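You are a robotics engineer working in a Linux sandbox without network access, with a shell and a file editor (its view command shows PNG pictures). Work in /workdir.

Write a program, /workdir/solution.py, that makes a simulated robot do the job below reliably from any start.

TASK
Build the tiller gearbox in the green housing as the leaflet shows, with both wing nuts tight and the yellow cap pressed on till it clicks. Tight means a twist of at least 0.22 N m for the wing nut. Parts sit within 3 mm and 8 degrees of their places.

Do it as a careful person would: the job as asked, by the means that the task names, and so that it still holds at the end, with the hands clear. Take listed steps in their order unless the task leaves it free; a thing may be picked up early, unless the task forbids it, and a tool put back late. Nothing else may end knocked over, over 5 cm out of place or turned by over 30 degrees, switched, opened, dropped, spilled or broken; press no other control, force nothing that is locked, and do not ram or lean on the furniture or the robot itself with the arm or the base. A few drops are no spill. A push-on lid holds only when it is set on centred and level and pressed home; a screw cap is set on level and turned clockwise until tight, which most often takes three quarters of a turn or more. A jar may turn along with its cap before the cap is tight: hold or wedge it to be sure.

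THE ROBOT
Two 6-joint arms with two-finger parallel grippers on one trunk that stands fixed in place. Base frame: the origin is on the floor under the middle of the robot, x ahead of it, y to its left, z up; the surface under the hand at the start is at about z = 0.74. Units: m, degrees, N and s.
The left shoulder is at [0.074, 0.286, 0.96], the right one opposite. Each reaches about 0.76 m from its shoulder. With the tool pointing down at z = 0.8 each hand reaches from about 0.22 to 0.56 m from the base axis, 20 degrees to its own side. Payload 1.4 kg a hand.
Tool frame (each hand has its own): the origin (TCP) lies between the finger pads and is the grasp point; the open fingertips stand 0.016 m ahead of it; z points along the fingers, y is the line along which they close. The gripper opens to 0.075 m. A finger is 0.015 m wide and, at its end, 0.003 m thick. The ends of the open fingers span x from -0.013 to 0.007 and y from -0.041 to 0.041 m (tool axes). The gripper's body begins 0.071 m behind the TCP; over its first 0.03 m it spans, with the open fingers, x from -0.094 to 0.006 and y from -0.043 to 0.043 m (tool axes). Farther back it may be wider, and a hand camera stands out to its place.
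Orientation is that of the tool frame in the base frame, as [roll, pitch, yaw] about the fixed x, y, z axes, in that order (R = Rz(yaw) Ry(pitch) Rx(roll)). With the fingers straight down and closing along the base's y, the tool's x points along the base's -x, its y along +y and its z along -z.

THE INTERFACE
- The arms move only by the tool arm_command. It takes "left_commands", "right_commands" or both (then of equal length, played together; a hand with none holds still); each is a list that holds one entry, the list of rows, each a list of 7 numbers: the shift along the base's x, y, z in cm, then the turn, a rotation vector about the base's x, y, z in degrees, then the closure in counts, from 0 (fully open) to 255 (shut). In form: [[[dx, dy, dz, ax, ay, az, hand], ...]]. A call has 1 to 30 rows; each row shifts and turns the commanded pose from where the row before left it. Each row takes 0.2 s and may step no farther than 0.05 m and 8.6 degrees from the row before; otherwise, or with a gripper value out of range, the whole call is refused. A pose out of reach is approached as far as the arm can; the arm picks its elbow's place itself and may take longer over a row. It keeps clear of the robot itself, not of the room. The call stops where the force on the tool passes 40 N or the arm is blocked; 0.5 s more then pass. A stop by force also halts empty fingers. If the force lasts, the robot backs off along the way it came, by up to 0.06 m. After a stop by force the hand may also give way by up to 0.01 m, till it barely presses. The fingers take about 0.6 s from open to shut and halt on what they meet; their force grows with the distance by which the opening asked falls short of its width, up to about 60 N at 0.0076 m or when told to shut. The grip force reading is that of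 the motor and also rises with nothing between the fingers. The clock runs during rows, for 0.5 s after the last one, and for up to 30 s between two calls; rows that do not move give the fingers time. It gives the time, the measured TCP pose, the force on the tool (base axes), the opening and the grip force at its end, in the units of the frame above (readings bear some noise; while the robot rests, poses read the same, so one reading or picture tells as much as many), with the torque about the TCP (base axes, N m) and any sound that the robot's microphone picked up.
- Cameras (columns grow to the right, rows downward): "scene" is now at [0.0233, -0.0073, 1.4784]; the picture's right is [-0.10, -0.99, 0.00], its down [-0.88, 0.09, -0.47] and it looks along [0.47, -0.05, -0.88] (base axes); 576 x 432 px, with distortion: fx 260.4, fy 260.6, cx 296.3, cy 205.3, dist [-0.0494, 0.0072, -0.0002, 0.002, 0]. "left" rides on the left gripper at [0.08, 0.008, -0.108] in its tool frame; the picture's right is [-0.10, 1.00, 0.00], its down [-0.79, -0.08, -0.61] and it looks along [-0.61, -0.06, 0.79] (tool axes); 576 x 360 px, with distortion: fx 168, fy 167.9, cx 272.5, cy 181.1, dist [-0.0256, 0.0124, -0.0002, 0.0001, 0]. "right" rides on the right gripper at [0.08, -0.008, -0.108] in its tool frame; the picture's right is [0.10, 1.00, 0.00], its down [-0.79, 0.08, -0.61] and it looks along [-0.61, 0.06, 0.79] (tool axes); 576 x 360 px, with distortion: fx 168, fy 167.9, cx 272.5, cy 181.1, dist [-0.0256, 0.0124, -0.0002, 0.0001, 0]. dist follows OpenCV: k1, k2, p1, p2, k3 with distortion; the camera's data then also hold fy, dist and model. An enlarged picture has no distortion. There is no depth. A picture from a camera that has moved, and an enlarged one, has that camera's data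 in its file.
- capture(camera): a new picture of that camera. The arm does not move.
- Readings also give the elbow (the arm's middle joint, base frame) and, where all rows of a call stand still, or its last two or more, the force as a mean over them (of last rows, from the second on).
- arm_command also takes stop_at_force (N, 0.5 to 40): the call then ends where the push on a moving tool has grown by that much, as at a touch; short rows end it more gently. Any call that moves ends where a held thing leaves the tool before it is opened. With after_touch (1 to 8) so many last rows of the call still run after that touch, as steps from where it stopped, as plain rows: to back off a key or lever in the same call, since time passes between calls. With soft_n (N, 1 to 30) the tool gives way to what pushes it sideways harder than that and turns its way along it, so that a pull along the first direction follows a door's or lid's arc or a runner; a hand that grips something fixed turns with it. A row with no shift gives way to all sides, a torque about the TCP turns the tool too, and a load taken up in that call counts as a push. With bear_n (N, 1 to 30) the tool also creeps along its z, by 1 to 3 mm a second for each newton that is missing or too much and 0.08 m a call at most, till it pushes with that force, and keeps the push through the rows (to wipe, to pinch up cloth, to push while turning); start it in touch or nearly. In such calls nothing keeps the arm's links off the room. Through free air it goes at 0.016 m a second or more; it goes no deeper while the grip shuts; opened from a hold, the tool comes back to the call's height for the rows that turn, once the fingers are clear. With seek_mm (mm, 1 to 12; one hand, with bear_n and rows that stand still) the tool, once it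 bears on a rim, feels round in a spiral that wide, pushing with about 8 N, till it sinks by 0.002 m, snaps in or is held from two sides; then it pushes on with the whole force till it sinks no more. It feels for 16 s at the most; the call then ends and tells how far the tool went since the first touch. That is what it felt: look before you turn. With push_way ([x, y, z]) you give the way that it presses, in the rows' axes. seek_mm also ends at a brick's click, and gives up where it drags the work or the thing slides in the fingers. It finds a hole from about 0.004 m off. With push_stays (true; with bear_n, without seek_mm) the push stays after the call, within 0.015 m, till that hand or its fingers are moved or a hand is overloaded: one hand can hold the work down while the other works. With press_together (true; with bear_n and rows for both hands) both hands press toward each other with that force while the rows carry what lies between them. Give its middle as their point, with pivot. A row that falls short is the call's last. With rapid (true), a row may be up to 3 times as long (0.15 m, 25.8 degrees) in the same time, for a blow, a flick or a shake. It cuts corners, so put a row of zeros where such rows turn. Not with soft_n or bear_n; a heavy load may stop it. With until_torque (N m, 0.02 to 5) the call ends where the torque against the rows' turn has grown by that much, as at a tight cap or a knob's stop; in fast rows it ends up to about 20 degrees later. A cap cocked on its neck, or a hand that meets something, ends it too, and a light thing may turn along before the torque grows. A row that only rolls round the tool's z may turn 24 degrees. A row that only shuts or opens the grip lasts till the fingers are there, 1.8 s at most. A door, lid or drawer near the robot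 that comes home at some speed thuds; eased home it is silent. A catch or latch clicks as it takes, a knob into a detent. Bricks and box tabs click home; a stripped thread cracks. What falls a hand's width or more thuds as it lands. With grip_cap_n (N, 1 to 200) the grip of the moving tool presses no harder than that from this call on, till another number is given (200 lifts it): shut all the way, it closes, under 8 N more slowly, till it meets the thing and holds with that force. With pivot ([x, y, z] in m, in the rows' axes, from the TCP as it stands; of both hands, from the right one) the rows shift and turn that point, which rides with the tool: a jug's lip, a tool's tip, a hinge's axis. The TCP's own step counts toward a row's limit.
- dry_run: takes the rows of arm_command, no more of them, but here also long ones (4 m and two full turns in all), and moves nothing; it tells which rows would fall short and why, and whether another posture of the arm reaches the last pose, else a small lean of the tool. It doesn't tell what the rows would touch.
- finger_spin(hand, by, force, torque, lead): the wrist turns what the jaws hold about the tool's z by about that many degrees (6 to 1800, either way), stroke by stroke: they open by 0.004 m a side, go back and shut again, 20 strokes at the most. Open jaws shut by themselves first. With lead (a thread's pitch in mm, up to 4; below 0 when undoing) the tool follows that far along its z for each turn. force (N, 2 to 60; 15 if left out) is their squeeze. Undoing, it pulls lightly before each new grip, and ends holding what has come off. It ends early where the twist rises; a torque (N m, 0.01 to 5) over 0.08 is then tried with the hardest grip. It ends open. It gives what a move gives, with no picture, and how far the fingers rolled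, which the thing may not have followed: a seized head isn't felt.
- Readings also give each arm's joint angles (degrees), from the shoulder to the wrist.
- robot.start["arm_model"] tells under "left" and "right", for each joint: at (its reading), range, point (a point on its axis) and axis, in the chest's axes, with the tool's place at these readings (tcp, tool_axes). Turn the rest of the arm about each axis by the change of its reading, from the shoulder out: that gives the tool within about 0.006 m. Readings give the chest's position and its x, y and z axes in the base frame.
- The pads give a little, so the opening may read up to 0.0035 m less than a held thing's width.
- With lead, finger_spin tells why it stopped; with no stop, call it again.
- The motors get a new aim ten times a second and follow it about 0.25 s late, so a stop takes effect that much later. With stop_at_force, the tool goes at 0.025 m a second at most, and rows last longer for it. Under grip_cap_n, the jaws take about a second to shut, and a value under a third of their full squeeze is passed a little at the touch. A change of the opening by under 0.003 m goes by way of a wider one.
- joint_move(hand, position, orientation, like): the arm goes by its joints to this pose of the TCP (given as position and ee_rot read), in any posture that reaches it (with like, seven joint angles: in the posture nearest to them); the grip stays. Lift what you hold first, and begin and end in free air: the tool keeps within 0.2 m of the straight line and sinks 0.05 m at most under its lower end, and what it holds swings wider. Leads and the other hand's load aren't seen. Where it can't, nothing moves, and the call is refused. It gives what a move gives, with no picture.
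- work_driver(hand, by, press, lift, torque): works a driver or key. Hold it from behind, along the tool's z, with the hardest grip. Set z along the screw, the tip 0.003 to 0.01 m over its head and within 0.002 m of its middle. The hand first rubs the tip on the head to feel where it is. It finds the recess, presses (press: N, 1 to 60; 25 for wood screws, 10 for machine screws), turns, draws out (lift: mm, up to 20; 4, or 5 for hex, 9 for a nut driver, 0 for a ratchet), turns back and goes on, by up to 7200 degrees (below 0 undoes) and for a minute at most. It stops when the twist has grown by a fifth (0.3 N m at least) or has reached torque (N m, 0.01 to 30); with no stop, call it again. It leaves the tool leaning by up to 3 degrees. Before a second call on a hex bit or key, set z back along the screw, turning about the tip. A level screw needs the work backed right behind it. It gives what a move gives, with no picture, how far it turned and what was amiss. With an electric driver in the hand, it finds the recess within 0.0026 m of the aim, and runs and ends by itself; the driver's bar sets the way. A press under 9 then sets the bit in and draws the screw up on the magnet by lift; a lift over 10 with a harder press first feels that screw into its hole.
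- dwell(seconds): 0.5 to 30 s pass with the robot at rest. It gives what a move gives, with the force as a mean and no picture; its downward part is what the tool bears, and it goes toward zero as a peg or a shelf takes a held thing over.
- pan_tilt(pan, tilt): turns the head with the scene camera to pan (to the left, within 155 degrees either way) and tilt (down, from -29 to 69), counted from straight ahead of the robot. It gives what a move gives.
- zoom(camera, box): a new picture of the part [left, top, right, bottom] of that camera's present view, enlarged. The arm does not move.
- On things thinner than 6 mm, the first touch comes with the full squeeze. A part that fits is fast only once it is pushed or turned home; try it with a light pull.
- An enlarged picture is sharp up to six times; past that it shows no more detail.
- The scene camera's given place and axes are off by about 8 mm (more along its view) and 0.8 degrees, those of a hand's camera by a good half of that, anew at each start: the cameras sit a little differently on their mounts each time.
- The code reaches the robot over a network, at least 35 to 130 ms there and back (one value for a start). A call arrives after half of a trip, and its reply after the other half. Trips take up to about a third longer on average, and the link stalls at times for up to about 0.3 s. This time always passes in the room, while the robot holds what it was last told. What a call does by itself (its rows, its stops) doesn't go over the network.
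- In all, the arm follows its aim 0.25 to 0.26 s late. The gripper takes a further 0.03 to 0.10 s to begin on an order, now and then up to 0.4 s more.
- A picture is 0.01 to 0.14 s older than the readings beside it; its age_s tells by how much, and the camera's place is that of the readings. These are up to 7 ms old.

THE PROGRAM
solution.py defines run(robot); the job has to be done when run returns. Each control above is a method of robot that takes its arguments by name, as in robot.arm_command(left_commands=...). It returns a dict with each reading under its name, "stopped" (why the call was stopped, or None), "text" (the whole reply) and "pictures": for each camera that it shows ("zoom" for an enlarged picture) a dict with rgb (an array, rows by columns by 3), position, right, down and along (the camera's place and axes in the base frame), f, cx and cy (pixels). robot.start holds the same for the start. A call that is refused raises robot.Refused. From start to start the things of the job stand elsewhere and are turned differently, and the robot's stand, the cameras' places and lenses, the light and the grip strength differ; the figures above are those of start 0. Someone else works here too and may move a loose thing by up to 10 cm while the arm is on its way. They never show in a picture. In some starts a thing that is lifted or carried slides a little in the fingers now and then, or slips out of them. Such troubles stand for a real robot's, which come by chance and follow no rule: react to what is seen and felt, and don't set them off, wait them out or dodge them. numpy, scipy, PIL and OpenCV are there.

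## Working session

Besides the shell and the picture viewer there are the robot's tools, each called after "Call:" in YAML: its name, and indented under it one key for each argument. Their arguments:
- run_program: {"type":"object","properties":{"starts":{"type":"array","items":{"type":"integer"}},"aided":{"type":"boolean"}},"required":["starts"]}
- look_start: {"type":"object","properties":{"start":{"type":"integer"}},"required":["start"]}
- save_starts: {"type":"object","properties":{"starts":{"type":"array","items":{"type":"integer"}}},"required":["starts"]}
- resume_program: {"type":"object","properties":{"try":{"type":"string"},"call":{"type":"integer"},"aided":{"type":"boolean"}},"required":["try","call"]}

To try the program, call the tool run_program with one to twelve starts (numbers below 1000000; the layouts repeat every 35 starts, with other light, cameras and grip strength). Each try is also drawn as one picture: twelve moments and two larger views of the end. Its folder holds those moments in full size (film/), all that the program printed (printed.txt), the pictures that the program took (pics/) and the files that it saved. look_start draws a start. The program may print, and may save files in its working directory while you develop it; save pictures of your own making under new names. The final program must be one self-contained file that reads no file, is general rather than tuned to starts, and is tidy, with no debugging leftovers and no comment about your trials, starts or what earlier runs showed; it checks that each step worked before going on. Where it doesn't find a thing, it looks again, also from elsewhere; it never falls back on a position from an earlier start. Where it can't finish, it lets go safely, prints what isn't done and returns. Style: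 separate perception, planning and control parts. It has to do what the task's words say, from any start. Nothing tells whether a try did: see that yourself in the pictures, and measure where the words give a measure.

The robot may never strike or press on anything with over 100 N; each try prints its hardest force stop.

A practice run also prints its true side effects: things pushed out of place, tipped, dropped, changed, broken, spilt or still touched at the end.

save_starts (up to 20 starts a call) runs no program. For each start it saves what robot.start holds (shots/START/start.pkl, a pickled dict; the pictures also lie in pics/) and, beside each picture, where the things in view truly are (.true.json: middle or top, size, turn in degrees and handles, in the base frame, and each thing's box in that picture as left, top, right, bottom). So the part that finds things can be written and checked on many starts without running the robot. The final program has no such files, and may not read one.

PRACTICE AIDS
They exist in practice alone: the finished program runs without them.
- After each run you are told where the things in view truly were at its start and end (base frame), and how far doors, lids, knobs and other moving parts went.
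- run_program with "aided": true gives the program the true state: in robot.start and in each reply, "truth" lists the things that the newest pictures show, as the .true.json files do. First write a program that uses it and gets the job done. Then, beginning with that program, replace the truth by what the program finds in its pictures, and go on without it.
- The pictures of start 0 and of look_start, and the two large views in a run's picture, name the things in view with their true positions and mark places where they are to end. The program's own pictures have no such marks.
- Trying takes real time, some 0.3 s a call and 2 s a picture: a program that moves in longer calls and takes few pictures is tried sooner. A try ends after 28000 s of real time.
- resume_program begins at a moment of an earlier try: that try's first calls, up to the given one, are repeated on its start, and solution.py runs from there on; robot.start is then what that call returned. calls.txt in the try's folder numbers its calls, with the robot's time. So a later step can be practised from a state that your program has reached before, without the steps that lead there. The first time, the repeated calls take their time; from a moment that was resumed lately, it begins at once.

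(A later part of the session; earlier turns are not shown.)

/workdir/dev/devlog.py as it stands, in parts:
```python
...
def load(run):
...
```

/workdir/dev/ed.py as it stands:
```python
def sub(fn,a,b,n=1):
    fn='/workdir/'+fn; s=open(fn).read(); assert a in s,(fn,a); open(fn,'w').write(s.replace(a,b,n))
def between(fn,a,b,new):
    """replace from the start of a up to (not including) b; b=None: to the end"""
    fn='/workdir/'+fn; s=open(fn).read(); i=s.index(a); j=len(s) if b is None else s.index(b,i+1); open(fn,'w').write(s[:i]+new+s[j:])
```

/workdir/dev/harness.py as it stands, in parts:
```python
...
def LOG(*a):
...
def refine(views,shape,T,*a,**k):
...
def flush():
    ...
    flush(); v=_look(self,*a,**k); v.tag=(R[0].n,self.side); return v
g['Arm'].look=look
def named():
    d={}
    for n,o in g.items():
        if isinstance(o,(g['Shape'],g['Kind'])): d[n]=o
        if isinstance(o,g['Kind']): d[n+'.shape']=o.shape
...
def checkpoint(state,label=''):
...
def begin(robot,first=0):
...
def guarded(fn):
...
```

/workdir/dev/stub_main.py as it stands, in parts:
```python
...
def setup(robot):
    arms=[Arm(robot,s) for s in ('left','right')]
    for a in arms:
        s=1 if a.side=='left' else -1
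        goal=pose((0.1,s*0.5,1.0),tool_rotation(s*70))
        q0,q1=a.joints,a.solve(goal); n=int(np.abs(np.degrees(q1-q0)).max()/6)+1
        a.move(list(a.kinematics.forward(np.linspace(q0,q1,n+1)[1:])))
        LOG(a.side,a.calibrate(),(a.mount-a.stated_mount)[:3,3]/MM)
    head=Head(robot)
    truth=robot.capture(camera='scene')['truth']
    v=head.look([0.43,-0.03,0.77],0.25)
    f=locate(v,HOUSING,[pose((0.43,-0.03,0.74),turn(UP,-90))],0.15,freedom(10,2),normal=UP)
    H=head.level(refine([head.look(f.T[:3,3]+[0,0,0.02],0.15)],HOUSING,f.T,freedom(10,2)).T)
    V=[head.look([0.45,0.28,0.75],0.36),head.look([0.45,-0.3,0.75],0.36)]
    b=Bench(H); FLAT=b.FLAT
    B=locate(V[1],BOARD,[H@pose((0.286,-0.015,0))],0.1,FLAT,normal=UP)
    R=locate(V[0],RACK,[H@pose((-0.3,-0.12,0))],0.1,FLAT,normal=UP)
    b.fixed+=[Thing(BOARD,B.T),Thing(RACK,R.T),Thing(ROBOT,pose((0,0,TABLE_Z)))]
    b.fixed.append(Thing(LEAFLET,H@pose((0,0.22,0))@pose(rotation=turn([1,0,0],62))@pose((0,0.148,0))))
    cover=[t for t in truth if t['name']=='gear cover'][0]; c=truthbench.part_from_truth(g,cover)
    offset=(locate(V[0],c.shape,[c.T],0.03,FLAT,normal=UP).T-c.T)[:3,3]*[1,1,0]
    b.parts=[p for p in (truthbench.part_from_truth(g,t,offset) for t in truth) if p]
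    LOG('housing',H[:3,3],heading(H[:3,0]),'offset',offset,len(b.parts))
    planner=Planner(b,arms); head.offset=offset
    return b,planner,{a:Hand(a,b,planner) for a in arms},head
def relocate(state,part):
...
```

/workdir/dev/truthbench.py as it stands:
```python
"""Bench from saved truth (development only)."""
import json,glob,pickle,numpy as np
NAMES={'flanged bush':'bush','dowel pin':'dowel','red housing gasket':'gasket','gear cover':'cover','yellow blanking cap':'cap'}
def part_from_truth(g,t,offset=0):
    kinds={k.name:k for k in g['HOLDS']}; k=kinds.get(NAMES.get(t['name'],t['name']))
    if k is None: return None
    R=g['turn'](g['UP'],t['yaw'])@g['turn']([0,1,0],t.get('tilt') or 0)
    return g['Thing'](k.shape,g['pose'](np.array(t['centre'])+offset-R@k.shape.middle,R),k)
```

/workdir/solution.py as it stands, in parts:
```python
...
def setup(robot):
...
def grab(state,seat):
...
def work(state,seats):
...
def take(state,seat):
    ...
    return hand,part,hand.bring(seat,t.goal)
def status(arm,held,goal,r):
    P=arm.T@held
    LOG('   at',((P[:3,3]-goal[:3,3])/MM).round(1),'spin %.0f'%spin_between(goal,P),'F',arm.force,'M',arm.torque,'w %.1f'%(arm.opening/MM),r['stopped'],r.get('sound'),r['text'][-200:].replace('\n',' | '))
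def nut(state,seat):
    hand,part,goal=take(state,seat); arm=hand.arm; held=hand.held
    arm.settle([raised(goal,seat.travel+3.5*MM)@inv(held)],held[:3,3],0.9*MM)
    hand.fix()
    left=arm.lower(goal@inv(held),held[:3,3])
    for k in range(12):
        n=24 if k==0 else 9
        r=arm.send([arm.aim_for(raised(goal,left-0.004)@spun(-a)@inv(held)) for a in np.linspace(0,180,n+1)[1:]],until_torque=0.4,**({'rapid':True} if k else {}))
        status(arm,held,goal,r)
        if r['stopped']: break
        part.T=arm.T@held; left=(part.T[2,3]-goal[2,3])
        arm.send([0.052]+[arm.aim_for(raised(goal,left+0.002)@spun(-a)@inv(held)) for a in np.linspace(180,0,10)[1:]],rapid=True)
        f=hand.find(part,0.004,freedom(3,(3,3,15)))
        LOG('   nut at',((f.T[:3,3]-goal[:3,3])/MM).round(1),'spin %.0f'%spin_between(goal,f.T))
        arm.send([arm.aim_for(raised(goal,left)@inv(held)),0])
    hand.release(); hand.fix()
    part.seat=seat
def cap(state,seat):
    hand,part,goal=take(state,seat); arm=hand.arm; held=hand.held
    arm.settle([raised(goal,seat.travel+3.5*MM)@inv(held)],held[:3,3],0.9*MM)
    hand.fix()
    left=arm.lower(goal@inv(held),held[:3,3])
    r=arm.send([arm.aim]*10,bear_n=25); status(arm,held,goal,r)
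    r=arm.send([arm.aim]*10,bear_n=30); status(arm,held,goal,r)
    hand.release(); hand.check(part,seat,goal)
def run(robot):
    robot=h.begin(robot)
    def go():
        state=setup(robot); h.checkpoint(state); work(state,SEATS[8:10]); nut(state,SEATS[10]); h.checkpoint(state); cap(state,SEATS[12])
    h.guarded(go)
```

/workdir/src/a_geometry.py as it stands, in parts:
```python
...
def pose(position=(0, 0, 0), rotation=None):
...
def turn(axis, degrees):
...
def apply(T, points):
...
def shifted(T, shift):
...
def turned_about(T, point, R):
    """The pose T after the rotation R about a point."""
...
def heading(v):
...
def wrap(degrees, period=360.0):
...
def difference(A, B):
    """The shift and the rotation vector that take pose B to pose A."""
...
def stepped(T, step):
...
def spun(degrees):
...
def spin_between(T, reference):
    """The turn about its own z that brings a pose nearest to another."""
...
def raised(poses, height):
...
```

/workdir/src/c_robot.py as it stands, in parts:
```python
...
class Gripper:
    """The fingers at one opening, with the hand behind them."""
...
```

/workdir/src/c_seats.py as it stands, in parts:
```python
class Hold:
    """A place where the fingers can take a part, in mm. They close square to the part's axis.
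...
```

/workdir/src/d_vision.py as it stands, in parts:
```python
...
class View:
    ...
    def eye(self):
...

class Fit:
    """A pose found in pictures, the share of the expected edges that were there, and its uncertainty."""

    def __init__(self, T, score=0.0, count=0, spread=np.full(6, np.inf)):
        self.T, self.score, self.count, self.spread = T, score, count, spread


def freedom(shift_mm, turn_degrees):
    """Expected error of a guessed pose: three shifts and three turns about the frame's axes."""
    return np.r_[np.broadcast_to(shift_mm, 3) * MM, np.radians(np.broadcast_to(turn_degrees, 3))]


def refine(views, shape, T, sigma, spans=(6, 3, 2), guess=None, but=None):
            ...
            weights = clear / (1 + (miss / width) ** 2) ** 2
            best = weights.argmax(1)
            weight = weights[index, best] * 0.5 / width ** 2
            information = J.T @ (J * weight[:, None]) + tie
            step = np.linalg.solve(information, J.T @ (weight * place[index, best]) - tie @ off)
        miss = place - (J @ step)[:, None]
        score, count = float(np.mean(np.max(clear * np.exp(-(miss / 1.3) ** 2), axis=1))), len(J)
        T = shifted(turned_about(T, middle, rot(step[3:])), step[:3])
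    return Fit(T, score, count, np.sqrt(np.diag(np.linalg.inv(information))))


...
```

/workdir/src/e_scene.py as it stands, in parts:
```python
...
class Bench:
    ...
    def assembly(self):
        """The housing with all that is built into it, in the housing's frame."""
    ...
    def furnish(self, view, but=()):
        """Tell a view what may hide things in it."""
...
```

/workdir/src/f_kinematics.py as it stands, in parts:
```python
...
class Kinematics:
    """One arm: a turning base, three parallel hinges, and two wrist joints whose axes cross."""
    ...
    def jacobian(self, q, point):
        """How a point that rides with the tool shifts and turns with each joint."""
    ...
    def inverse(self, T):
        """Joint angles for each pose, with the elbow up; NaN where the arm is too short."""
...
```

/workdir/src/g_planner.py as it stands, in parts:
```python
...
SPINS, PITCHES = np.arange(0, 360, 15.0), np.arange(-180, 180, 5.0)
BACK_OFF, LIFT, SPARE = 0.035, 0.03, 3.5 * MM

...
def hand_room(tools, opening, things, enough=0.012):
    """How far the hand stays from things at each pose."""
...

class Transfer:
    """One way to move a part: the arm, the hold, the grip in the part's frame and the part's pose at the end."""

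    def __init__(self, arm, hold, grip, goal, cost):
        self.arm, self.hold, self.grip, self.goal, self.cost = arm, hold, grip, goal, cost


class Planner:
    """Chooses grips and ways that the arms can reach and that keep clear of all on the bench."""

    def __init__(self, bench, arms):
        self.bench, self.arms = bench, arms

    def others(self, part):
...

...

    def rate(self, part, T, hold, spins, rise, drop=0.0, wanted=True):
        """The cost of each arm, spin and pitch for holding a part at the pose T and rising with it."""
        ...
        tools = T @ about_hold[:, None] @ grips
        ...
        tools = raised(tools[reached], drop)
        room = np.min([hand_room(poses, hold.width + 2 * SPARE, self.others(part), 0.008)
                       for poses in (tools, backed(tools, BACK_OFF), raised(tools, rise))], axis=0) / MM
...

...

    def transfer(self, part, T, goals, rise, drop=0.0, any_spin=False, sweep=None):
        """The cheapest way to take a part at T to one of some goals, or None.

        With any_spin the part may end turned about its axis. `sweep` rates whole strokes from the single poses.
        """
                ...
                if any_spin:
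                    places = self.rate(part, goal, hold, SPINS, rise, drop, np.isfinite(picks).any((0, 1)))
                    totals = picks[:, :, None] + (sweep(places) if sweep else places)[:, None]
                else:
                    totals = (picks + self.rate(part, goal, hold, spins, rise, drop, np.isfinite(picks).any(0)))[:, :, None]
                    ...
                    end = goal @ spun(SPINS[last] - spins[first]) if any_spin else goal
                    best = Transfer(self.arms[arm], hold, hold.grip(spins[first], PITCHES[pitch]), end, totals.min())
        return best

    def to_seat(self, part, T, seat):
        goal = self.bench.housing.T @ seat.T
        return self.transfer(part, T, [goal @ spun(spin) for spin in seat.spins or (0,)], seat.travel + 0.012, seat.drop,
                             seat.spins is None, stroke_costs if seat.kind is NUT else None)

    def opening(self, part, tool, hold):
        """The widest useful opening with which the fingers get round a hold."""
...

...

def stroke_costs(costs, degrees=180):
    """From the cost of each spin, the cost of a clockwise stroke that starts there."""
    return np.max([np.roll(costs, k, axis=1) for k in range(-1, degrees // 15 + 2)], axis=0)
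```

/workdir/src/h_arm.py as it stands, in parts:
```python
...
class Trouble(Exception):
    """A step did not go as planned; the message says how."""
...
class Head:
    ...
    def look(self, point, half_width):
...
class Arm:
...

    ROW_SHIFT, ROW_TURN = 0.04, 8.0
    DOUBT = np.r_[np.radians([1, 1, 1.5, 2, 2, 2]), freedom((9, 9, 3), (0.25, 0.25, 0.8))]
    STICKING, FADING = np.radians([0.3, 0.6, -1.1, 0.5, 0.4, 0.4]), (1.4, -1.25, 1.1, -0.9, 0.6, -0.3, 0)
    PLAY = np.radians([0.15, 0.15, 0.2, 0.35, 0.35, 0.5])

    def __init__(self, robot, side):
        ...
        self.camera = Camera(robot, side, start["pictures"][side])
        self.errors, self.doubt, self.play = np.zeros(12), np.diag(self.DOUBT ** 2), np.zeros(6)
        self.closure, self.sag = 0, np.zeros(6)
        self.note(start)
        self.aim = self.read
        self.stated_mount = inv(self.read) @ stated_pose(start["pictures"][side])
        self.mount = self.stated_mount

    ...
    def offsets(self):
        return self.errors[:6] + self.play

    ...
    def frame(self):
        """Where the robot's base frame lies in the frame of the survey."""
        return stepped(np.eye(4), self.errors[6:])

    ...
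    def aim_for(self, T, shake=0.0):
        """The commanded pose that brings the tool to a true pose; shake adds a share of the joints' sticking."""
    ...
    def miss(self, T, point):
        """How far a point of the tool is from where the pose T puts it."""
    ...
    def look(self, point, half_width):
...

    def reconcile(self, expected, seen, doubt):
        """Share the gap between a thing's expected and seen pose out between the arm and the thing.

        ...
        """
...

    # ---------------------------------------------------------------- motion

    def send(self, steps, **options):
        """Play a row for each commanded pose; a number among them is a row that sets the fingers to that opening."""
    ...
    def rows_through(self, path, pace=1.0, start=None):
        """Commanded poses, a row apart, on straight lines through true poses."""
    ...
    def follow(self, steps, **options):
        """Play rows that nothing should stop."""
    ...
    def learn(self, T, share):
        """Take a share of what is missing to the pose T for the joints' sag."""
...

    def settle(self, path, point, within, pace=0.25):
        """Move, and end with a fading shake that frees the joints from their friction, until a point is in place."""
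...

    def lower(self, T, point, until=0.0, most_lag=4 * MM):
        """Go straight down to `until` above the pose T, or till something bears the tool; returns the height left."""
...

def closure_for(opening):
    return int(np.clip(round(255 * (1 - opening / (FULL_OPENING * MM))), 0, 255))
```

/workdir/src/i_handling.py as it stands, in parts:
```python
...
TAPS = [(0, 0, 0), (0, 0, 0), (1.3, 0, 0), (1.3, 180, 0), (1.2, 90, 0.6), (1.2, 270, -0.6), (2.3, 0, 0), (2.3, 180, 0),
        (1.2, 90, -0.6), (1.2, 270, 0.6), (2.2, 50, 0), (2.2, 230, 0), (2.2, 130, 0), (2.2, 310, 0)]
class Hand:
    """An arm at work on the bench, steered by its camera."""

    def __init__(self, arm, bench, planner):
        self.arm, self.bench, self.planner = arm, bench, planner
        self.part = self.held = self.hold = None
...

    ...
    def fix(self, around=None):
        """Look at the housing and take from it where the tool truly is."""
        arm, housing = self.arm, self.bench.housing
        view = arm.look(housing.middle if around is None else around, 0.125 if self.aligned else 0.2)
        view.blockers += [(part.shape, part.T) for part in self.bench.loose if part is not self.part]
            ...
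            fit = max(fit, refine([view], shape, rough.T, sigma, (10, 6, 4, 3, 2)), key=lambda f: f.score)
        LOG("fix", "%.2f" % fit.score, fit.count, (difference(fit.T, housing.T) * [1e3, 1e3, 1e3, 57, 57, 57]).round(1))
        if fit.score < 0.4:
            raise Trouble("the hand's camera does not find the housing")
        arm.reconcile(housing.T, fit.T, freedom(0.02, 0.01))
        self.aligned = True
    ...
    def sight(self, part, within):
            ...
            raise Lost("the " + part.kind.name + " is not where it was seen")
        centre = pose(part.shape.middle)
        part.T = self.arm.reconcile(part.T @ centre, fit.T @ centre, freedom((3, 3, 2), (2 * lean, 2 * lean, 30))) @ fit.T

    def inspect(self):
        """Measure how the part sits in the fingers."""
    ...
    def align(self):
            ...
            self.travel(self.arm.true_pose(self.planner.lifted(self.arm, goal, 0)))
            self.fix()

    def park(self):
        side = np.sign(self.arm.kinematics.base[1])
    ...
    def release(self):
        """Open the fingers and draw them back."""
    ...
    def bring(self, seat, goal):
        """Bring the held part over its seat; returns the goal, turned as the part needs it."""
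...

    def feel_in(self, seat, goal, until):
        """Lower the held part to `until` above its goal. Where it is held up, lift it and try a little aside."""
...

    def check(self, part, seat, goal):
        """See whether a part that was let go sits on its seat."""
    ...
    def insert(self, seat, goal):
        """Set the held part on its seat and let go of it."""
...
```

View /workdir/view/a.png

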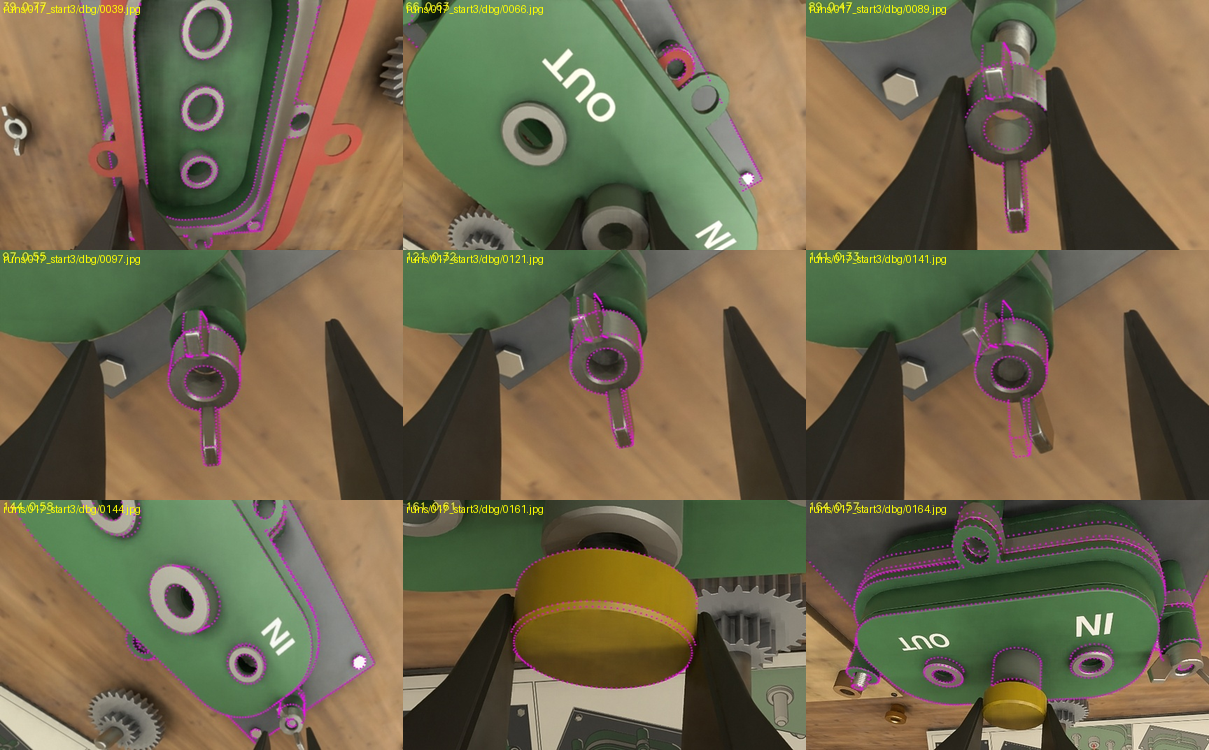

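```bash
cd /workdir && cat > dev/stiff.py <<'E'
import harness as h, sys
from harness import g
globals().update({k:v for k,v in g.items() if not k.startswith('__')})
from devlog import load
rows=[]
for run in sys.argv[1:]:
    L=load(run); st=L[0][3]
    for side in ('left','right'):
        K=Kinematics(st['arm_model'][side],st['chest position'])
        P=lambda r:pose(r[side+'_position'],Rotation.from_euler('xyz',r[side+'_ee_rot'],degrees=True).as_matrix())
        aim=P(st)
        for n,name,kw,r,dt in L[1:]:
            if name!='arm_command' or side+'_commands' not in kw: continue
            for row in kw[side+'_commands'][0]: aim=stepped(aim,np.r_[np.array(row[:3])/100,np.radians(row[3:6])])
            if 'bear_n' in kw: break
            if r['stopped'] or 'out of reach' in r['text']: aim=P(r); continue
            q=np.radians(r[side+'_joint angles'])[K.JOINTS]
            dq=K.inverse(aim)-K.inverse(P(r))
            J=K.jacobian(q,P(r)[:3,3]); tau=J.T@np.r_[r[side+'_ft_force'],r[side+'_ft_torque']]
            rows.append(np.r_[dq,tau])
R=np.array(rows); R=R[~np.isnan(R).any(1)]
for j in range(6):
    A=np.c_[R[:,j],np.ones(len(R))]; c=np.linalg.lstsq(A,-R[:,6+j],rcond=None)[0]
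    print(j,'kp %.1f off %.3f'%tuple(c),'res %.3f'%np.std(A@c+R[:,6+j]),'dq deg pct',np.degrees(np.percentile(R[:,j],[1,10,50,90,99])).round(2),'tau',np.percentile(R[:,6+j],[1,10,50,90,99]).round(2))
E
python3 dev/stiff.py runs/017_start3; python3 dev/stiff.py runs/012_start0
```

```text
0 kp 9.3 off 0.038 res 0.230 dq deg pct [-0.39 -0.24 -0.05  0.23  0.42] tau [-0.62 -0.33 -0.02  0.22  0.51]
1 kp 39.4 off 0.152 res 0.593 dq deg pct [-1.48 -0.77 -0.3   0.32  0.86] tau [-1.53 -0.79 -0.02  1.    1.85]
2 kp 50.3 off -0.019 res 0.599 dq deg pct [-0.81 -0.52  0.28  0.95  1.3 ] tau [-1.81 -1.32 -0.08  0.74  1.2 ]
3 kp -13.8 off 0.109 res 0.407 dq deg pct [-1.09 -0.69 -0.1   0.3   0.95] tau [-1.03 -0.72 -0.09  0.3   0.86]
4 kp 6.0 off -0.005 res 0.098 dq deg pct [-0.94 -0.45 -0.1   0.2   0.34] tau [-0.2  -0.1   0.02  0.15  0.27]
5 kp -4.4 off 0.001 res 0.072 dq deg pct [-0.63 -0.24  0.04  0.26  0.43] tau [-0.17 -0.11  0.    0.1   0.16]
0 kp -2.4 off 0.021 res 0.222 dq deg pct [-0.2  -0.12  0.03  0.15  0.29] tau [-0.54 -0.27 -0.03  0.27  0.49]
1 kp 63.4 off -0.132 res 0.512 dq deg pct [-1.42 -0.66 -0.1   0.53  1.17] tau [-1.59 -0.58  0.08  1.26  2.04]
2 kp 26.2 off -0.142 res 0.685 dq deg pct [-1.68 -1.04 -0.02  0.56  0.93] tau [-1.31 -0.56  0.12  1.22  2.26]
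3 kp 9.3 off -0.106 res 0.429 dq deg pct [-2.03 -0.69 -0.09  0.78  3.66] tau [-0.89 -0.33  0.05  0.69  1.26]
4 kp 7.3 off -0.010 res 0.088 dq deg pct [-1.73 -0.59  0.    0.31  0.63] tau [-0.17 -0.11  0.01  0.16  0.25]
5 kp 5.1 off 0.014 res 0.078 dq deg pct [-0.86 -0.41 -0.08  0.16  0.34] tau [-0.22 -0.11  0.    0.08  0.22]
```

```bash
cd /workdir && python3 - <<'E'
import sys; sys.path.insert(0,'dev')
from ed import *
between('src/g_planner.py','class Transfer:','class Planner:','''class Transfer:
    """One way to move a part: the arm, the hold, the grip in the part's frame and the part's pose at the end.

    stroke: by how many degrees the hand can turn the part clockwise from there.
    """

    def __init__(self, arm, hold, grip, goal, cost, stroke):
        self.arm, self.hold, self.grip, self.goal, self.cost, self.stroke = arm, hold, grip, goal, cost, stroke


''')
sub('src/g_planner.py','def rate(self, part, T, hold, spins, rise, drop=0.0, wanted=True):','def rate(self, part, T, hold, spins, rise, drop=0.0, wanted=True, opening=None):')
sub('src/g_planner.py','hand_room(poses, hold.width + 2 * SPARE, self.others(part), 0.008)','hand_room(poses, opening or hold.width + 2 * SPARE, self.others(part), 0.008)')
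sub('src/g_planner.py','any_spin=False, sweep=None):','any_spin=False, stroke=0):')
sub('src/g_planner.py','`sweep` rates whole strokes from the single poses.','With a stroke, the open hand must be able to turn that far.')
sub('src/g_planner.py','''                    places = self.rate(part, goal, hold, SPINS, rise, drop, np.isfinite(picks).any((0, 1)))
                    totals = picks[:, :, None] + (sweep(places) if sweep else places)[:, None]
''','''                    places = self.rate(part, goal, hold, SPINS, rise, drop, np.isfinite(picks).any((0, 1)), stroke and NUT_OPENING)
                    places = np.max([np.roll(places, k, axis=1) for k in range(stroke // 15 + 1)], axis=0)
                    totals = picks[:, :, None] + places[:, None]
''')
sub('src/g_planner.py','end, totals.min())','end, totals.min(), stroke)')
between('src/g_planner.py','        return self.transfer(part, T, [goal @ spun(spin) for spin in seat.spins','    def opening','''        goals = [goal @ spun(spin) for spin in seat.spins or (0,)]
        plans = [self.transfer(part, T, goals, seat.travel + 0.012, seat.drop, seat.spins is None, stroke)
                 for stroke in ((180, 90) if seat.kind is NUT else (0,))]
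        return min(filter(None, plans), key=lambda plan: plan.cost - plan.stroke / 30, default=None)

''')
between('src/g_planner.py','\n\ndef stroke_costs',None,'')
sub('src/g_planner.py','BACK_OFF, LIFT, SPARE = 0.035, 0.03, 3.5 * MM','BACK_OFF, LIFT, SPARE, NUT_OPENING = 0.035, 0.03, 3.5 * MM, 0.05')
s=open('solution.py').read()
i=s.index('def status')
s=s[:i]+'''def status(arm,held,goal,r):
    P=arm.T@held
    LOG('   at',((P[:3,3]-goal[:3,3])/MM).round(1),'spin %.1f'%spin_between(goal,P),'F',arm.force,'M',arm.torque,'w %.1f'%(arm.opening/MM),r['stopped'],r.get('heard'))
def nut(state,seat,stroke,rate):
    hand,part,t=grab(state,seat); goal=hand.bring(seat,t.goal); arm=hand.arm; held=hand.held
    LOG('stroke',t.stroke)
    arm.settle([raised(goal,seat.travel+3.5*MM)@inv(held)],held[:3,3],0.9*MM)
    hand.fix()
    left=arm.lower(goal@inv(held),held[:3,3])
    at=lambda z,a:arm.aim_for(raised(goal,z)@spun(-a)@inv(held))
    n=stroke//rate; phase=0
    for k in range(22*180//stroke):
        r=arm.send([0]*(k>0)+[at(left-0.003,a) for a in np.linspace(0,stroke+2.5,n+1)[1:]],until_torque=0.3,rapid=True)
        status(arm,held,goal,r)
        if r['stopped']: break
        phase+=stroke
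        part.T=raised(goal,left)@spun(-phase)
        arm.send([NUT_OPENING]+[at(left+0.001,a) for a in np.linspace(stroke,0,n+1)[1:]],rapid=True)
        if k<4 or k%3==0:
            view=state[0].furnish(arm.look(part.middle,0.035),[part])
            f=max((refine([view],NUT.shape,part.T@spun(a),freedom((3,3,1.5),(2,2,10)),(8,5,3,2)) for a in (-24,-12,0,12,24)),key=lambda f:f.score)
            left=f.T[2,3]-goal[2,3]
            LOG('   nut at %.2f'%f.score,((f.T[:3,3]-goal[:3,3])/MM).round(1),'lag %.0f'%spin_between(part.T,f.T))
        else: left-=stroke/360*1.25*MM
    a0=-spin_between(goal,arm.T@held)%360
    for k in range(14):
        r=arm.send([turned_about(arm.aim,goal[:3,3],turn(UP,-2))]+[]); status(arm,held,goal,r)
        if r.get('heard') or abs(arm.torque[2])>2.5: break
    arm.send([turned_about(arm.aim,goal[:3,3],turn(UP,spin_between(arm.aim,arm.read)*-1))]); status(arm,held,goal,r)
    arm.send([NUT_OPENING]); hand.hold=Hold((0,0,0),43,3)
    hand.release(); hand.fix()
    part.seat=seat
def cap(state,seat):
    hand,part,goal=take(state,seat); arm=hand.arm; held=hand.held
    arm.settle([raised(goal,seat.travel+3.5*MM)@inv(held)],held[:3,3],0.9*MM)
    hand.fix()
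    left=arm.lower(goal@inv(held),held[:3,3]); base=arm.aim
    for k in range(8):
        r=arm.send([raised(base,-0.005*(k+1))]); status(arm,held,goal,r)
        if np.linalg.norm(arm.force)>28: break
    arm.send(arm.rows_through([arm.T],0.2))
    base=arm.aim
    for d in ((0.012,0,0),(-0.012,0,0),(0,0.012,0),(0,-0.012,0),(0,0,0)):
        r=arm.send([shifted(base,d)]); status(arm,held,goal,r)
    hand.release(); hand.check(part,seat,goal)
def run(robot):
    robot=h.begin(robot)
    def go():
        state=setup(robot); h.checkpoint(state); work(state,SEATS[9:10]); nut(state,SEATS[10],180,20); nut(state,SEATS[11],90,10); cap(state,SEATS[12])
    h.guarded(go)
'''
open('solution.py','w').write(s)
E
python3 dev/t3.py 3 0 1 4 5 6 7 9 10
```

```text
3 [0.428 0.033] 15s bus:l0.7/0 bus:r0.8/5 bus:r1.8/20 inp:r1.9/20 dou:l2.4/25 out:r0.7/0 dow:l0.8/5 dow:l1.0/10 gas:l1.0/0 cov:l0.7/5 win:l2.6/5 win:r2.2/5 cap:r4.4/30
0 [ 0.424 -0.064] 17s bus:r0.7/0 bus:r0.7/0 bus:r2.8/25 inp:r3.0/30 dou:r0.7/0 out:r0.7/0 dow:r0.7/0 dow:r0.7/0 gas:l1.1/5 cov:l1.9/20 win:l2.6/5 win:NONE[ 0.559 -0.254]t0 cap:r3.7/5
1 [0.472 0.094] 13s bus:l0.7/0 bus:l2.9/25 bus:r2.1/20 inp:l1.0/5 dou:l2.0/20 out:r2.3/25 dow:l3.1/30 dow:r1.8/20 gas:l1.3/5 cov:l1.7/5 win:l2.6/5 win:NONE[ 0.619 -0.103]t0 cap:r4.1/30
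4 [ 0.378 -0.067] 12s bus:r0.7/0 bus:r1.3/10 bus:r1.4/15 inp:r1.1/5 dou:r0.7/0 out:r0.7/0 dow:NONE[ 0.317 -0.218]t90 gas:l1.2/0 cov:l1.0/0 win:r2.5/5 win:NONE[ 0.245 -0.024]t0 cap:r3.0/25
5 [0.363 0.015] 20s bus:r0.7/0 bus:l3.8/30 bus:NONE[ 0.25  -0.081]t180 inp:l2.0/20 dou:r0.7/0 out:r0.7/0 dow:r0.7/0 dow:r0.7/0 gas:l1.0/0 cov:l0.7/0 win:r3.5/20 win:NONE[ 0.373 -0.122]t0 cap:r1.3/0
6 [ 0.427 -0.071] 13s bus:r0.7/0 bus:r0.7/0 bus:r1.6/10 inp:r1.2/10 dou:r0.7/0 out:r0.7/0 dow:r0.7/0 dow:r0.9/0 gas:l1.3/5 cov:l2.0/20 win:l3.0/10 win:NONE[ 0.597 -0.028]t0 cap:r3.5/25
7 [ 0.375 -0.022] 14s bus:r0.7/0 bus:l0.7/0 bus:r1.2/10 inp:r0.7/0 dou:r0.7/0 out:r1.4/10 dow:r0.7/0 dow:r0.7/0 gas:l1.0/0 cov:l0.7/5 win:l3.1/15 win:NONE[ 0.196 -0.045]t0 cap:r3.5/25
9 [ 0.414 -0.022] 15s bus:l0.7/0 bus:r0.7/0 bus:r0.7/0 inp:l0.7/0 dou:r0.7/0 out:r1.6/10 dow:r0.8/0 dow:r2.4/25 gas:l1.0/0 cov:l1.0/10 win:l3.1/15 win:NONE[0.572 0.059]t0 cap:r1.4/0
10 [ 0.476 -0.058] 10s bus:r1.1/5 bus:r2.8/25 bus:r4.2/35 inp:r1.1/10 dou:r0.7/5 out:r0.7/0 dow:r4.0/35 dow:r6.8/45 gas:l1.8/15 cov:NONE[0.583 0.173]t0 win:l3.5/10 win:r3.3/10 cap:r8.1/50
```

Call:
run_program:
  starts: [3]
  aided: true

```text
start 3: the program ran to its end; ended at 119 s after 68 calls; force stops 0; side effects: none; picture: runs/018_start3/film.png
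truly, at the start (base frame, m): flanged bush middle [0.577, -0.163, 0.751], turned 148.0 degrees; flanged bush middle [0.42, -0.213, 0.76], turned -21.0 degrees; flanged bush middle [0.238, 0.105, 0.751], turned -171.0 degrees; input pinion middle [0.273, -0.276, 0.789], turned 74.0 degrees; double gear middle [0.562, 0.056, 0.772], turned -11.0 degrees; output gear middle [0.325, -0.099, 0.784], turned 46.0 degrees; dowel pin middle [0.227, 0.029, 0.752], turned 83.0 degrees; dowel pin middle [0.208, -0.032, 0.752], turned 30.0 degrees; red housing gasket middle [0.3, 0.33, 0.758], turned -90.0 degrees; gear cover middle [0.493, 0.335, 0.761], turned -106.0 degrees; wing nut middle [0.285, 0.033, 0.749], turned -97.0 degrees; wing nut middle [0.287, 0.127, 0.749], turned 48.0 degrees; yellow blanking cap middle [0.646, -0.269, 0.745], turned -89.0 degrees; gearbox leaflet middle [0.733, 0.053, 0.873], turned -86.0 degrees
truly, at the end (base frame, m): flanged bush middle [0.577, -0.163, 0.751], turned 148.0 degrees; flanged bush middle [0.42, -0.213, 0.76], turned -21.0 degrees; flanged bush middle [0.238, 0.105, 0.751], turned -171.0 degrees; input pinion middle [0.273, -0.276, 0.789], turned 74.0 degrees; double gear middle [0.562, 0.056, 0.772], turned -11.0 degrees; output gear middle [0.325, -0.099, 0.784], turned 46.0 degrees; dowel pin middle [0.227, 0.029, 0.752], turned 83.0 degrees; dowel pin middle [0.208, -0.032, 0.752], turned 30.0 degrees; red housing gasket middle [0.3, 0.33, 0.758], turned -90.0 degrees; gear cover middle [0.427, 0.03, 0.805], turned -86.0 degrees; wing nut middle [0.285, 0.033, 0.749], turned -97.0 degrees; wing nut middle [0.287, 0.127, 0.749], turned 48.0 degrees; yellow blanking cap middle [0.646, -0.269, 0.745], turned -89.0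 degrees; gearbox leaflet middle [0.733, 0.053, 0.873], turned -86.0 degrees
EATS[9:10]); nut(state,SEATS[10],180,20); nut(state,SEATS[11],90,10); cap(state,SEATS[12])
                                             ~~~~^^^^^^^^^^^^^^^^^^^
  File "solution.py", line 55, in work
    hand,part,t=grab(state,seat); hand.insert(seat,t.goal)
                                  ~~~~~~~~~~~^^^^^^^^^^^^^
  File "/workdir/src/i_handling.py", line 193, in insert
    self.check(part, seat, goal)
    ~~~~~~~~~~^^^^^^^^^^^^^^^^^^
  File "/workdir/src/i_handling.py", line 185, in check
    raise Trouble("the " + seat.name + " is not on its seat")
gen.Trouble: the cover is not on its seat
```

```bash
cd /workdir && python3 dev/brief.py 018 | cut -c1-420 | head -40; ls runs/018_start3/dbg; rm -f view/*; python3 tools/mont.py view/a.png 3 0.7 $(ls runs/018_start3/dbg/*.jpg | tail -9)
```

```text
3 left True [-2.437 2.564 1.965]
6 right True [-3.145 5.449 0.787]
13 housing [0.423 0.028 0.74] -90.10684802887519 offset [0.004 -0.002 0] 13
13 21s PLAN cover left cost 0.7 [0.497 0.333 0.761] pick z [0 0 -1.] place x [-0.502 -0.865 0]
15 fix 0.80 1050 [-13.2 1.7 -1.5 -0.3 2.2 -0.2]
17 fix 0.81 913 [1.2 1.7 0.4 0.1 -0.1 0.2]
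19 fix 0.78 831 [1.2 3.5 0.2 0.1 -0.5 0.]
22 find cover 0.73 711 [5.5 -2.7 -1.2 0 0.3 -0.4]
24 find cover 0.73 648 [0.2 -1.7 0.2 0.1 0.1 -0.2] ~[-0.7 -0.9 -0.8]
26 gripped 26.9 of 27.6
29 held cover 0.70 562 [-0.1 0.1 -0.3 -0.4 0.3 -0.3]
31 fix 0.61 107 [1.9 -1.2 -0.8 -0.9 -0.8 -0.1]
32 held cover 0.63 563 [-0.2 -0.1 0.1 -0.1 -0.1 -0.1] ~[2.9 -6.3 0.7] ~[-0.1 -1.7 -1.3] ~[0.8 0.7 -0.8]
36 fix 0.68 135 [0.4 -2 1.3 0.9 -0.5 -0.1] v39.6/38.3[0.7 0.2] v33.3/31.3[-0.6 -0.1] v28.4/24.3[3.3 -0.5]
39 held up at 28.4 ~[4.1 -0.7 1.8] ~[4.3 -0.3 0.1] ~[3.6 -0.3 0.1]
43 fix 0.68 104 [1.8 0.8 0.4 -0.4 0.9 0.3] v27.8/24.6[5.5 1.3] v27.1/17.6[5.8 1.6]
45 held up at 27.1 ~[6.8 1.6 -0.2] ~[6.7 1.4 0.2] ~[6.6 0.7 1.3] v27.9/22.3[6 0.8]
49 held up at 27.9 ~[4.6 -1.1 0.8] ~[4.8 -1 1.4] ~[4.4 -1.1 0.5] v28.0/23.8[3.8 -0.8]
53 held up at 28.0 ~[4.9 0.8 2.4] ~[4.1 0.4 1.7] ~[4 0.4 0.1] v30.0/24.3[3.2 0.2]
57 held up at 30.0 ~[-41 -2.8 -9.7] ~[-18.8 1.9 -1.3] ~[-9.4 1 -2.] v28.5/28.5[-3.3 0.9] v24.0/21.5[-4.4 0.7] v16.9/14.5[-3.7 1.4] v10.5/7.5[-4.3 1.3] v2.3/0.5[-4.3 1.4] v1.8/-6.5[-5 1.7]
68 fix 0.76 194 [-1.3 -0.6 -0.2 -0.1 0.1 -0.2]
68 check 0.22 493 [0.2 -0.4 -3.2 -0.3 -2.1 0]
68 Traceback (most recent call last):
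  File "/workdir/dev/harness.py", line 63, in guarded
    try: fn()
         ~~^^
  File "solution.py", line 109, in go
    state=setup(robot); h.checkpoint(state); work(state,SEATS[9:10]); nut(state,SEATS[10],180,20); nut(state,SEATS[11],90,10); cap(state,SEATS[12])
                                             ~~~~^^^^^^^^^^^^^^^^^^^
  File "solution.py", line 55, in work
    hand,part,t=grab(state,seat); hand.insert(seat,t.goal)
                                  ~~~~~~~~~~~^^^^^^^^^^^^^
  File "/workdir/src/i_handling.py", line 193, in insert
    self.check(part, seat, goal)
    ~~~~~~~~~~^^^^^^^^^^^^^^^^^^
  File "/workdir/src/i_handling.py", line 185, in check
    raise Trouble("the " + seat.name + " is not on its seat")
gen.Trouble: the cover is not on its seat

0015.jpg
0017.jpg
0019.jpg
0022.jpg
0024.jpg
0029.jpg
0031.jpg
0032.jpg
0036.jpg
0043.jpg
0068.jpg
```

View /workdir/view/a.png

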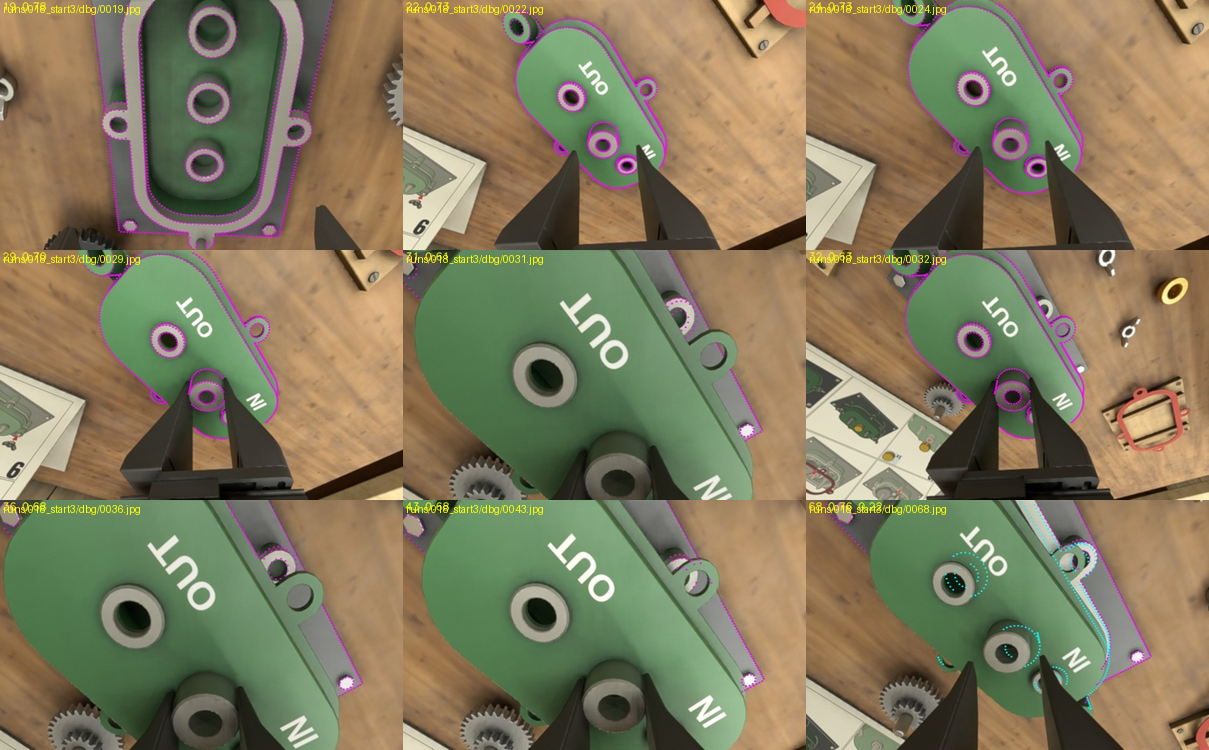

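```bash
cd /workdir && python3 - <<'E'
import sys; sys.path.insert(0,'dev')
from ed import *
between('src/d_vision.py','class Fit:','def freedom','''class Fit:
    """A pose found in pictures, the share of the expected edges that were there, and its covariance."""

    def __init__(self, T, score=0.0, count=0, doubt=np.eye(6)):
        self.T, self.score, self.count, self.doubt = T, score, count, doubt


''')
sub('src/d_vision.py','return Fit(T, score, count, np.sqrt(np.diag(np.linalg.inv(information))))','return Fit(T, score, count, 16 * np.linalg.inv(information))')
sub('src/h_arm.py','''    DOUBT = np.r_[np.radians([1, 1, 1.5, 2, 2, 2]), freedom((9, 9, 3), (0.25, 0.25, 0.8))]
''','''    # How large its errors may be: lasting offsets of the joints, the base frame's place, and the joints' play.
    DOUBT = np.r_[np.radians([1, 1, 1.5, 2, 2, 2]), freedom((9, 9, 3), (0.25, 0.25, 0.8)),
                  np.radians([0.15, 0.15, 0.2, 0.35, 0.35, 0.5])]
''')
sub('src/h_arm.py','''    PLAY = np.radians([0.15, 0.15, 0.2, 0.35, 0.35, 0.5])
''','')
sub('src/h_arm.py','self.errors, self.doubt, self.play = np.zeros(12), np.diag(self.DOUBT ** 2), np.zeros(6)','self.errors, self.doubt = np.zeros(18), np.diag(self.DOUBT ** 2)')
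sub('src/h_arm.py','return self.errors[:6] + self.play','return self.errors[:6] + self.errors[12:]')
sub('src/h_arm.py','stepped(np.eye(4), self.errors[6:])','stepped(np.eye(4), self.errors[6:12])')
sub('src/h_arm.py','''        self.aim = self.read
        self.stated_mount''','''        self.aim, self.last_seen = self.read, self.joints
        self.stated_mount''')
between('src/h_arm.py','    def reconcile','    # ---------------------------------------------------------------- motion','''    def reconcile(self, expected, seen, middle, doubt):
        """Share the gap between a thing's expected pose and the one that the arm makes it out to have.

        `doubt` is the gap's covariance, about the thing's middle, for a faultless arm. Returns the motion
        that corrects all that was just seen.
        """
        moved = np.degrees(np.abs(self.joints - self.last_seen).max())
        if moved > 0.05:
            kept = np.r_[np.ones(12), np.full(6, 0.7 * np.exp(-moved / 25))]
            self.errors, self.last_seen = self.errors * kept, self.joints
            self.doubt = self.doubt * np.outer(kept, kept) + np.diag((1.001 - kept ** 2) * self.DOUBT ** 2)
        before, point = self.T, apply(seen, middle)
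        by_joints = self.kinematics.jacobian(self.joints + self.offsets, apply(inv(self.frame), point))
        by_frame = np.eye(6)
        by_frame[:3, 3:] = np.cross(np.eye(3), point).T
        J = np.c_[by_joints, by_frame, by_joints]
        gain = self.doubt @ J.T @ np.linalg.inv(J @ self.doubt @ J.T + doubt)
        self.errors = self.errors + gain @ difference(expected @ pose(middle), seen @ pose(middle))
        self.doubt = self.doubt - gain @ J @ self.doubt
        return self.T @ inv(before)

''')
between('src/h_arm.py','    def settle','\n\ndef closure_for','''    def place(self, path, pace=0.25):
        """Move, and end with a fading shake that frees the joints from their friction."""
        self.follow(self.rows_through(path, pace) + [self.aim_for(path[-1], shake) for shake in self.FADING])

    def settle(self, path, points, within):
        """Move in free air, and correct the aim until some points of the tool are in place."""
        for _ in range(4):
            self.place(path)
            path = path[-1:]
            self.learn(path[0], 0.8)
            LOG("settle", (self.miss(path[0], points) / MM).round(1).ravel())
            if np.linalg.norm(self.miss(path[0], points) * [1, 1, 0.4], axis=-1).max() < within:
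                break

    def lower(self, T, point, until=0.0, most_lag=4 * MM):
        """Go straight down to `until` above the pose T, or till something bears the tool; returns the height left."""
        left = level = -self.miss(T, point)[2]
        while left - level < most_lag and left > until:
            self.follow([self.aim_for(raised(T, level - 7 * MM * min(k / 4, 1)), shake)
                         for k, shake in enumerate((1.0, -1.0, 1.0, -0.8, 0.4, 0), 1)])
            level, left = level - 7 * MM, -self.miss(T, point)[2]
            LOG("lower", "left %.1f level %.1f" % (left / MM, level / MM), (self.miss(T, point)[:2] / MM).round(1), self.force)
        return left
''')
f='src/i_handling.py'
sub(f,'''    def __init__(self, arm, bench, planner):
        self.arm, self.bench, self.planner = arm, bench, planner''','''    def __init__(self, arm, head, bench, planner):
        self.arm, self.head, self.bench, self.planner = arm, head, bench, planner''')
sub(f,'''        view = arm.look(housing.middle if around is None else around, 0.125 if self.aligned else 0.2)''','''        wide = not self.aligned or self.part and self.part.kind is COVER
        view = arm.look(housing.middle if around is None else around, 0.2 if wide else 0.125)''')
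sub(f,'arm.reconcile(housing.T, fit.T, freedom(0.02, 0.01))','arm.reconcile(housing.T, fit.T, shape.middle, fit.doubt)')
sub(f,'''(difference(fit.T, housing.T) * [1e3, 1e3, 1e3, 57, 57, 57]).round(1))''','''(difference(fit.T, housing.T) * [1e3, 1e3, 1e3, 57, 57, 57]).round(1), (np.sqrt(np.diag(fit.doubt)) * [1e3, 1e3, 1e3, 57, 57, 57]).round(2))''')
sub(f,'''        centre = pose(part.shape.middle)
        part.T = self.arm.reconcile(part.T @ centre, fit.T @ centre, freedom((3, 3, 2), (2 * lean, 2 * lean, 30))) @ fit.T
''','''        doubt = np.diag(freedom((3, 3, 2), (2 * lean, 2 * lean, 30)) ** 2)
        part.T = self.arm.reconcile(part.T, fit.T, part.shape.middle, doubt) @ fit.T

    def witness(self):
        """Let the scene camera tell where a large held part is, since that hides the housing from the hand."""
        arm, housing, shape, T = self.arm, self.bench.housing, self.part.shape, self.arm.T @ self.held
        view = self.head.look(housing.middle + 0.03 * UP, 0.14)
        view.blockers = [(Gripper(arm.opening), arm.T), (shape, T)]
        base = refine([view], self.bench.assembly(), housing.T, freedom(0.5, 0.02), (3, 2))
        view.pose = housing.T @ inv(base.T) @ view.pose
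        fit = refine([view], shape, T, freedom(3, 1.5), (10, 6, 4, 3, 2), but=T)
        LOG("witness %.2f %.2f" % (base.score, fit.score), fit.count, (difference(base.T, housing.T)[:3] / MM).round(1), (difference(fit.T, T) * [1e3, 1e3, 1e3, 57, 57, 57]).round(1), (np.sqrt(np.diag(fit.doubt)) * [1e3, 1e3, 1e3, 57, 57, 57]).round(2))
        if fit.score > 0.3:
            arm.reconcile(fit.T, T, shape.middle, fit.doubt + np.diag(freedom(0.2, 0.1) ** 2))
''')
between(f,'    def feel_in','    def check','''    def measure(self):
        """Find anew where the held part is against the housing."""
        self.inspect()
        self.fix()
        if self.part.kind is COVER:
            self.witness()

    def feel_in(self, seat, goal, until):
        """Lower the held part to `until` above its goal. Where it is held up, lift it and try a little aside."""
        arm, level, taps = self.arm, seat.travel, 0
        toward = heading(apply(arm.T @ self.held, [0, 0, 0]) - apply(arm.T, arm.mount[:3, 3]))
        ends = np.array([(-STUD_X, 0, 0), (STUD_X, 0, 0)] if seat.spins else [(0, 0, 0)]) * MM
        for _ in range(16):
            reach, angle, spin = TAPS[taps % len(TAPS)]
            if seat.kind in (DOUBLE, OUTPUT) and level < 0.013:
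                reach, spin = 0, wrap(taps * 0.382, 1) * seat.kind.period
            elif not seat.spins:
                spin = 0
            target = shifted(goal, turn(UP, toward + angle) @ [reach * MM, 0, 0]) @ spun(spin)
            if level > seat.travel - 3 * MM:
                arm.settle([raised(target, seat.travel + 3.5 * MM) @ inv(self.held)], apply(self.held, ends), 0.9 * MM)
            else:
                arm.place([raised(target, level + (6 if seat.spins else 3.5) * MM) @ inv(self.held)])
            if taps < 2 or seat.spins:
                self.measure()
            left = arm.lower(target @ inv(self.held), self.held[:3, 3], min(until, 0.8 * MM))
            if left < until:
                return
            level, taps = left, 1 if left < level - 4 * MM and taps else taps + 1
            LOG("held up at %.1f" % (left / MM))
        raise Trouble("the " + seat.name + " does not go in")

''')
sub(f,'''        self.fix()
        self.inspect()
        return self.mesh''','''        self.measure()
        return self.mesh''')
for fn in ('solution.py','dev/stub_main.py'): sub(fn,'Hand(a,b,planner)','Hand(a,head,b,planner)')
sub('dev/harness.py',"g['Arm'].look=look","""g['Arm'].look=look
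_hlook=g['Head'].look
def hlook(self,*a,**k):
    flush(); v=_hlook(self,*a,**k); v.tag=(R[0].n,'head'); return v
g['Head'].look=hlook""")
E
python3 dev/t3.py 3
```

```text
3 [0.428 0.033] 12s bus:l0.7/0 bus:r0.8/5 bus:r1.8/20 inp:r1.9/20 dou:l2.4/25 out:r0.7/0 dow:l0.8/5 dow:l1.0/10 gas:l1.0/0 cov:l0.7/5 win:l2.6/5 win:r2.2/5 cap:r4.4/30
```

Call:
run_program:
  starts: [3]
  aided: true

```text
start 3: the program ran to its end; ended at 465 s after 251 calls; force stops 0; side effects: none; picture: runs/019_start3/film.png
truly, at the start (base frame, m): flanged bush middle [0.577, -0.163, 0.751], turned 148.0 degrees; flanged bush middle [0.42, -0.213, 0.76], turned -21.0 degrees; flanged bush middle [0.238, 0.105, 0.751], turned -171.0 degrees; input pinion middle [0.273, -0.276, 0.789], turned 74.0 degrees; double gear middle [0.562, 0.056, 0.772], turned -11.0 degrees; output gear middle [0.325, -0.099, 0.784], turned 46.0 degrees; dowel pin middle [0.227, 0.029, 0.752], turned 83.0 degrees; dowel pin middle [0.208, -0.032, 0.752], turned 30.0 degrees; red housing gasket middle [0.3, 0.33, 0.758], turned -90.0 degrees; gear cover middle [0.493, 0.335, 0.761], turned -106.0 degrees; wing nut middle [0.285, 0.033, 0.749], turned -97.0 degrees; wing nut middle [0.287, 0.127, 0.749], turned 48.0 degrees; yellow blanking cap middle [0.646, -0.269, 0.745], turned -89.0 degrees; gearbox leaflet middle [0.733, 0.053, 0.873], turned -86.0 degrees
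truly, at the end (base frame, m): flanged bush middle [0.577, -0.163, 0.751], turned 148.0 degrees; flanged bush middle [0.42, -0.213, 0.76], turned -21.0 degrees; flanged bush middle [0.238, 0.105, 0.751], turned -171.0 degrees; input pinion middle [0.273, -0.276, 0.789], turned 74.0 degrees; double gear middle [0.562, 0.056, 0.772], turned -11.0 degrees; output gear middle [0.325, -0.099, 0.784], turned 46.0 degrees; dowel pin middle [0.227, 0.029, 0.752], turned 83.0 degrees; dowel pin middle [0.208, -0.032, 0.752], turned 30.0 degrees; red housing gasket middle [0.3, 0.33, 0.758], turned -90.0 degrees; gear cover middle [0.42, 0.03, 0.805], turned -90.0 degrees; wing nut middle [0.42, -0.066, 0.816], turned -92.0 degrees; wing nut middle [0.42, 0.126, 0.816], turned 58.0 degrees; yellow blanking cap middle [0.42, 0.038, 0.824], turned -44.0 degrees; gearbox leaflet middle [0.733, 0.053, 0.873], turned -86.0 degrees
```

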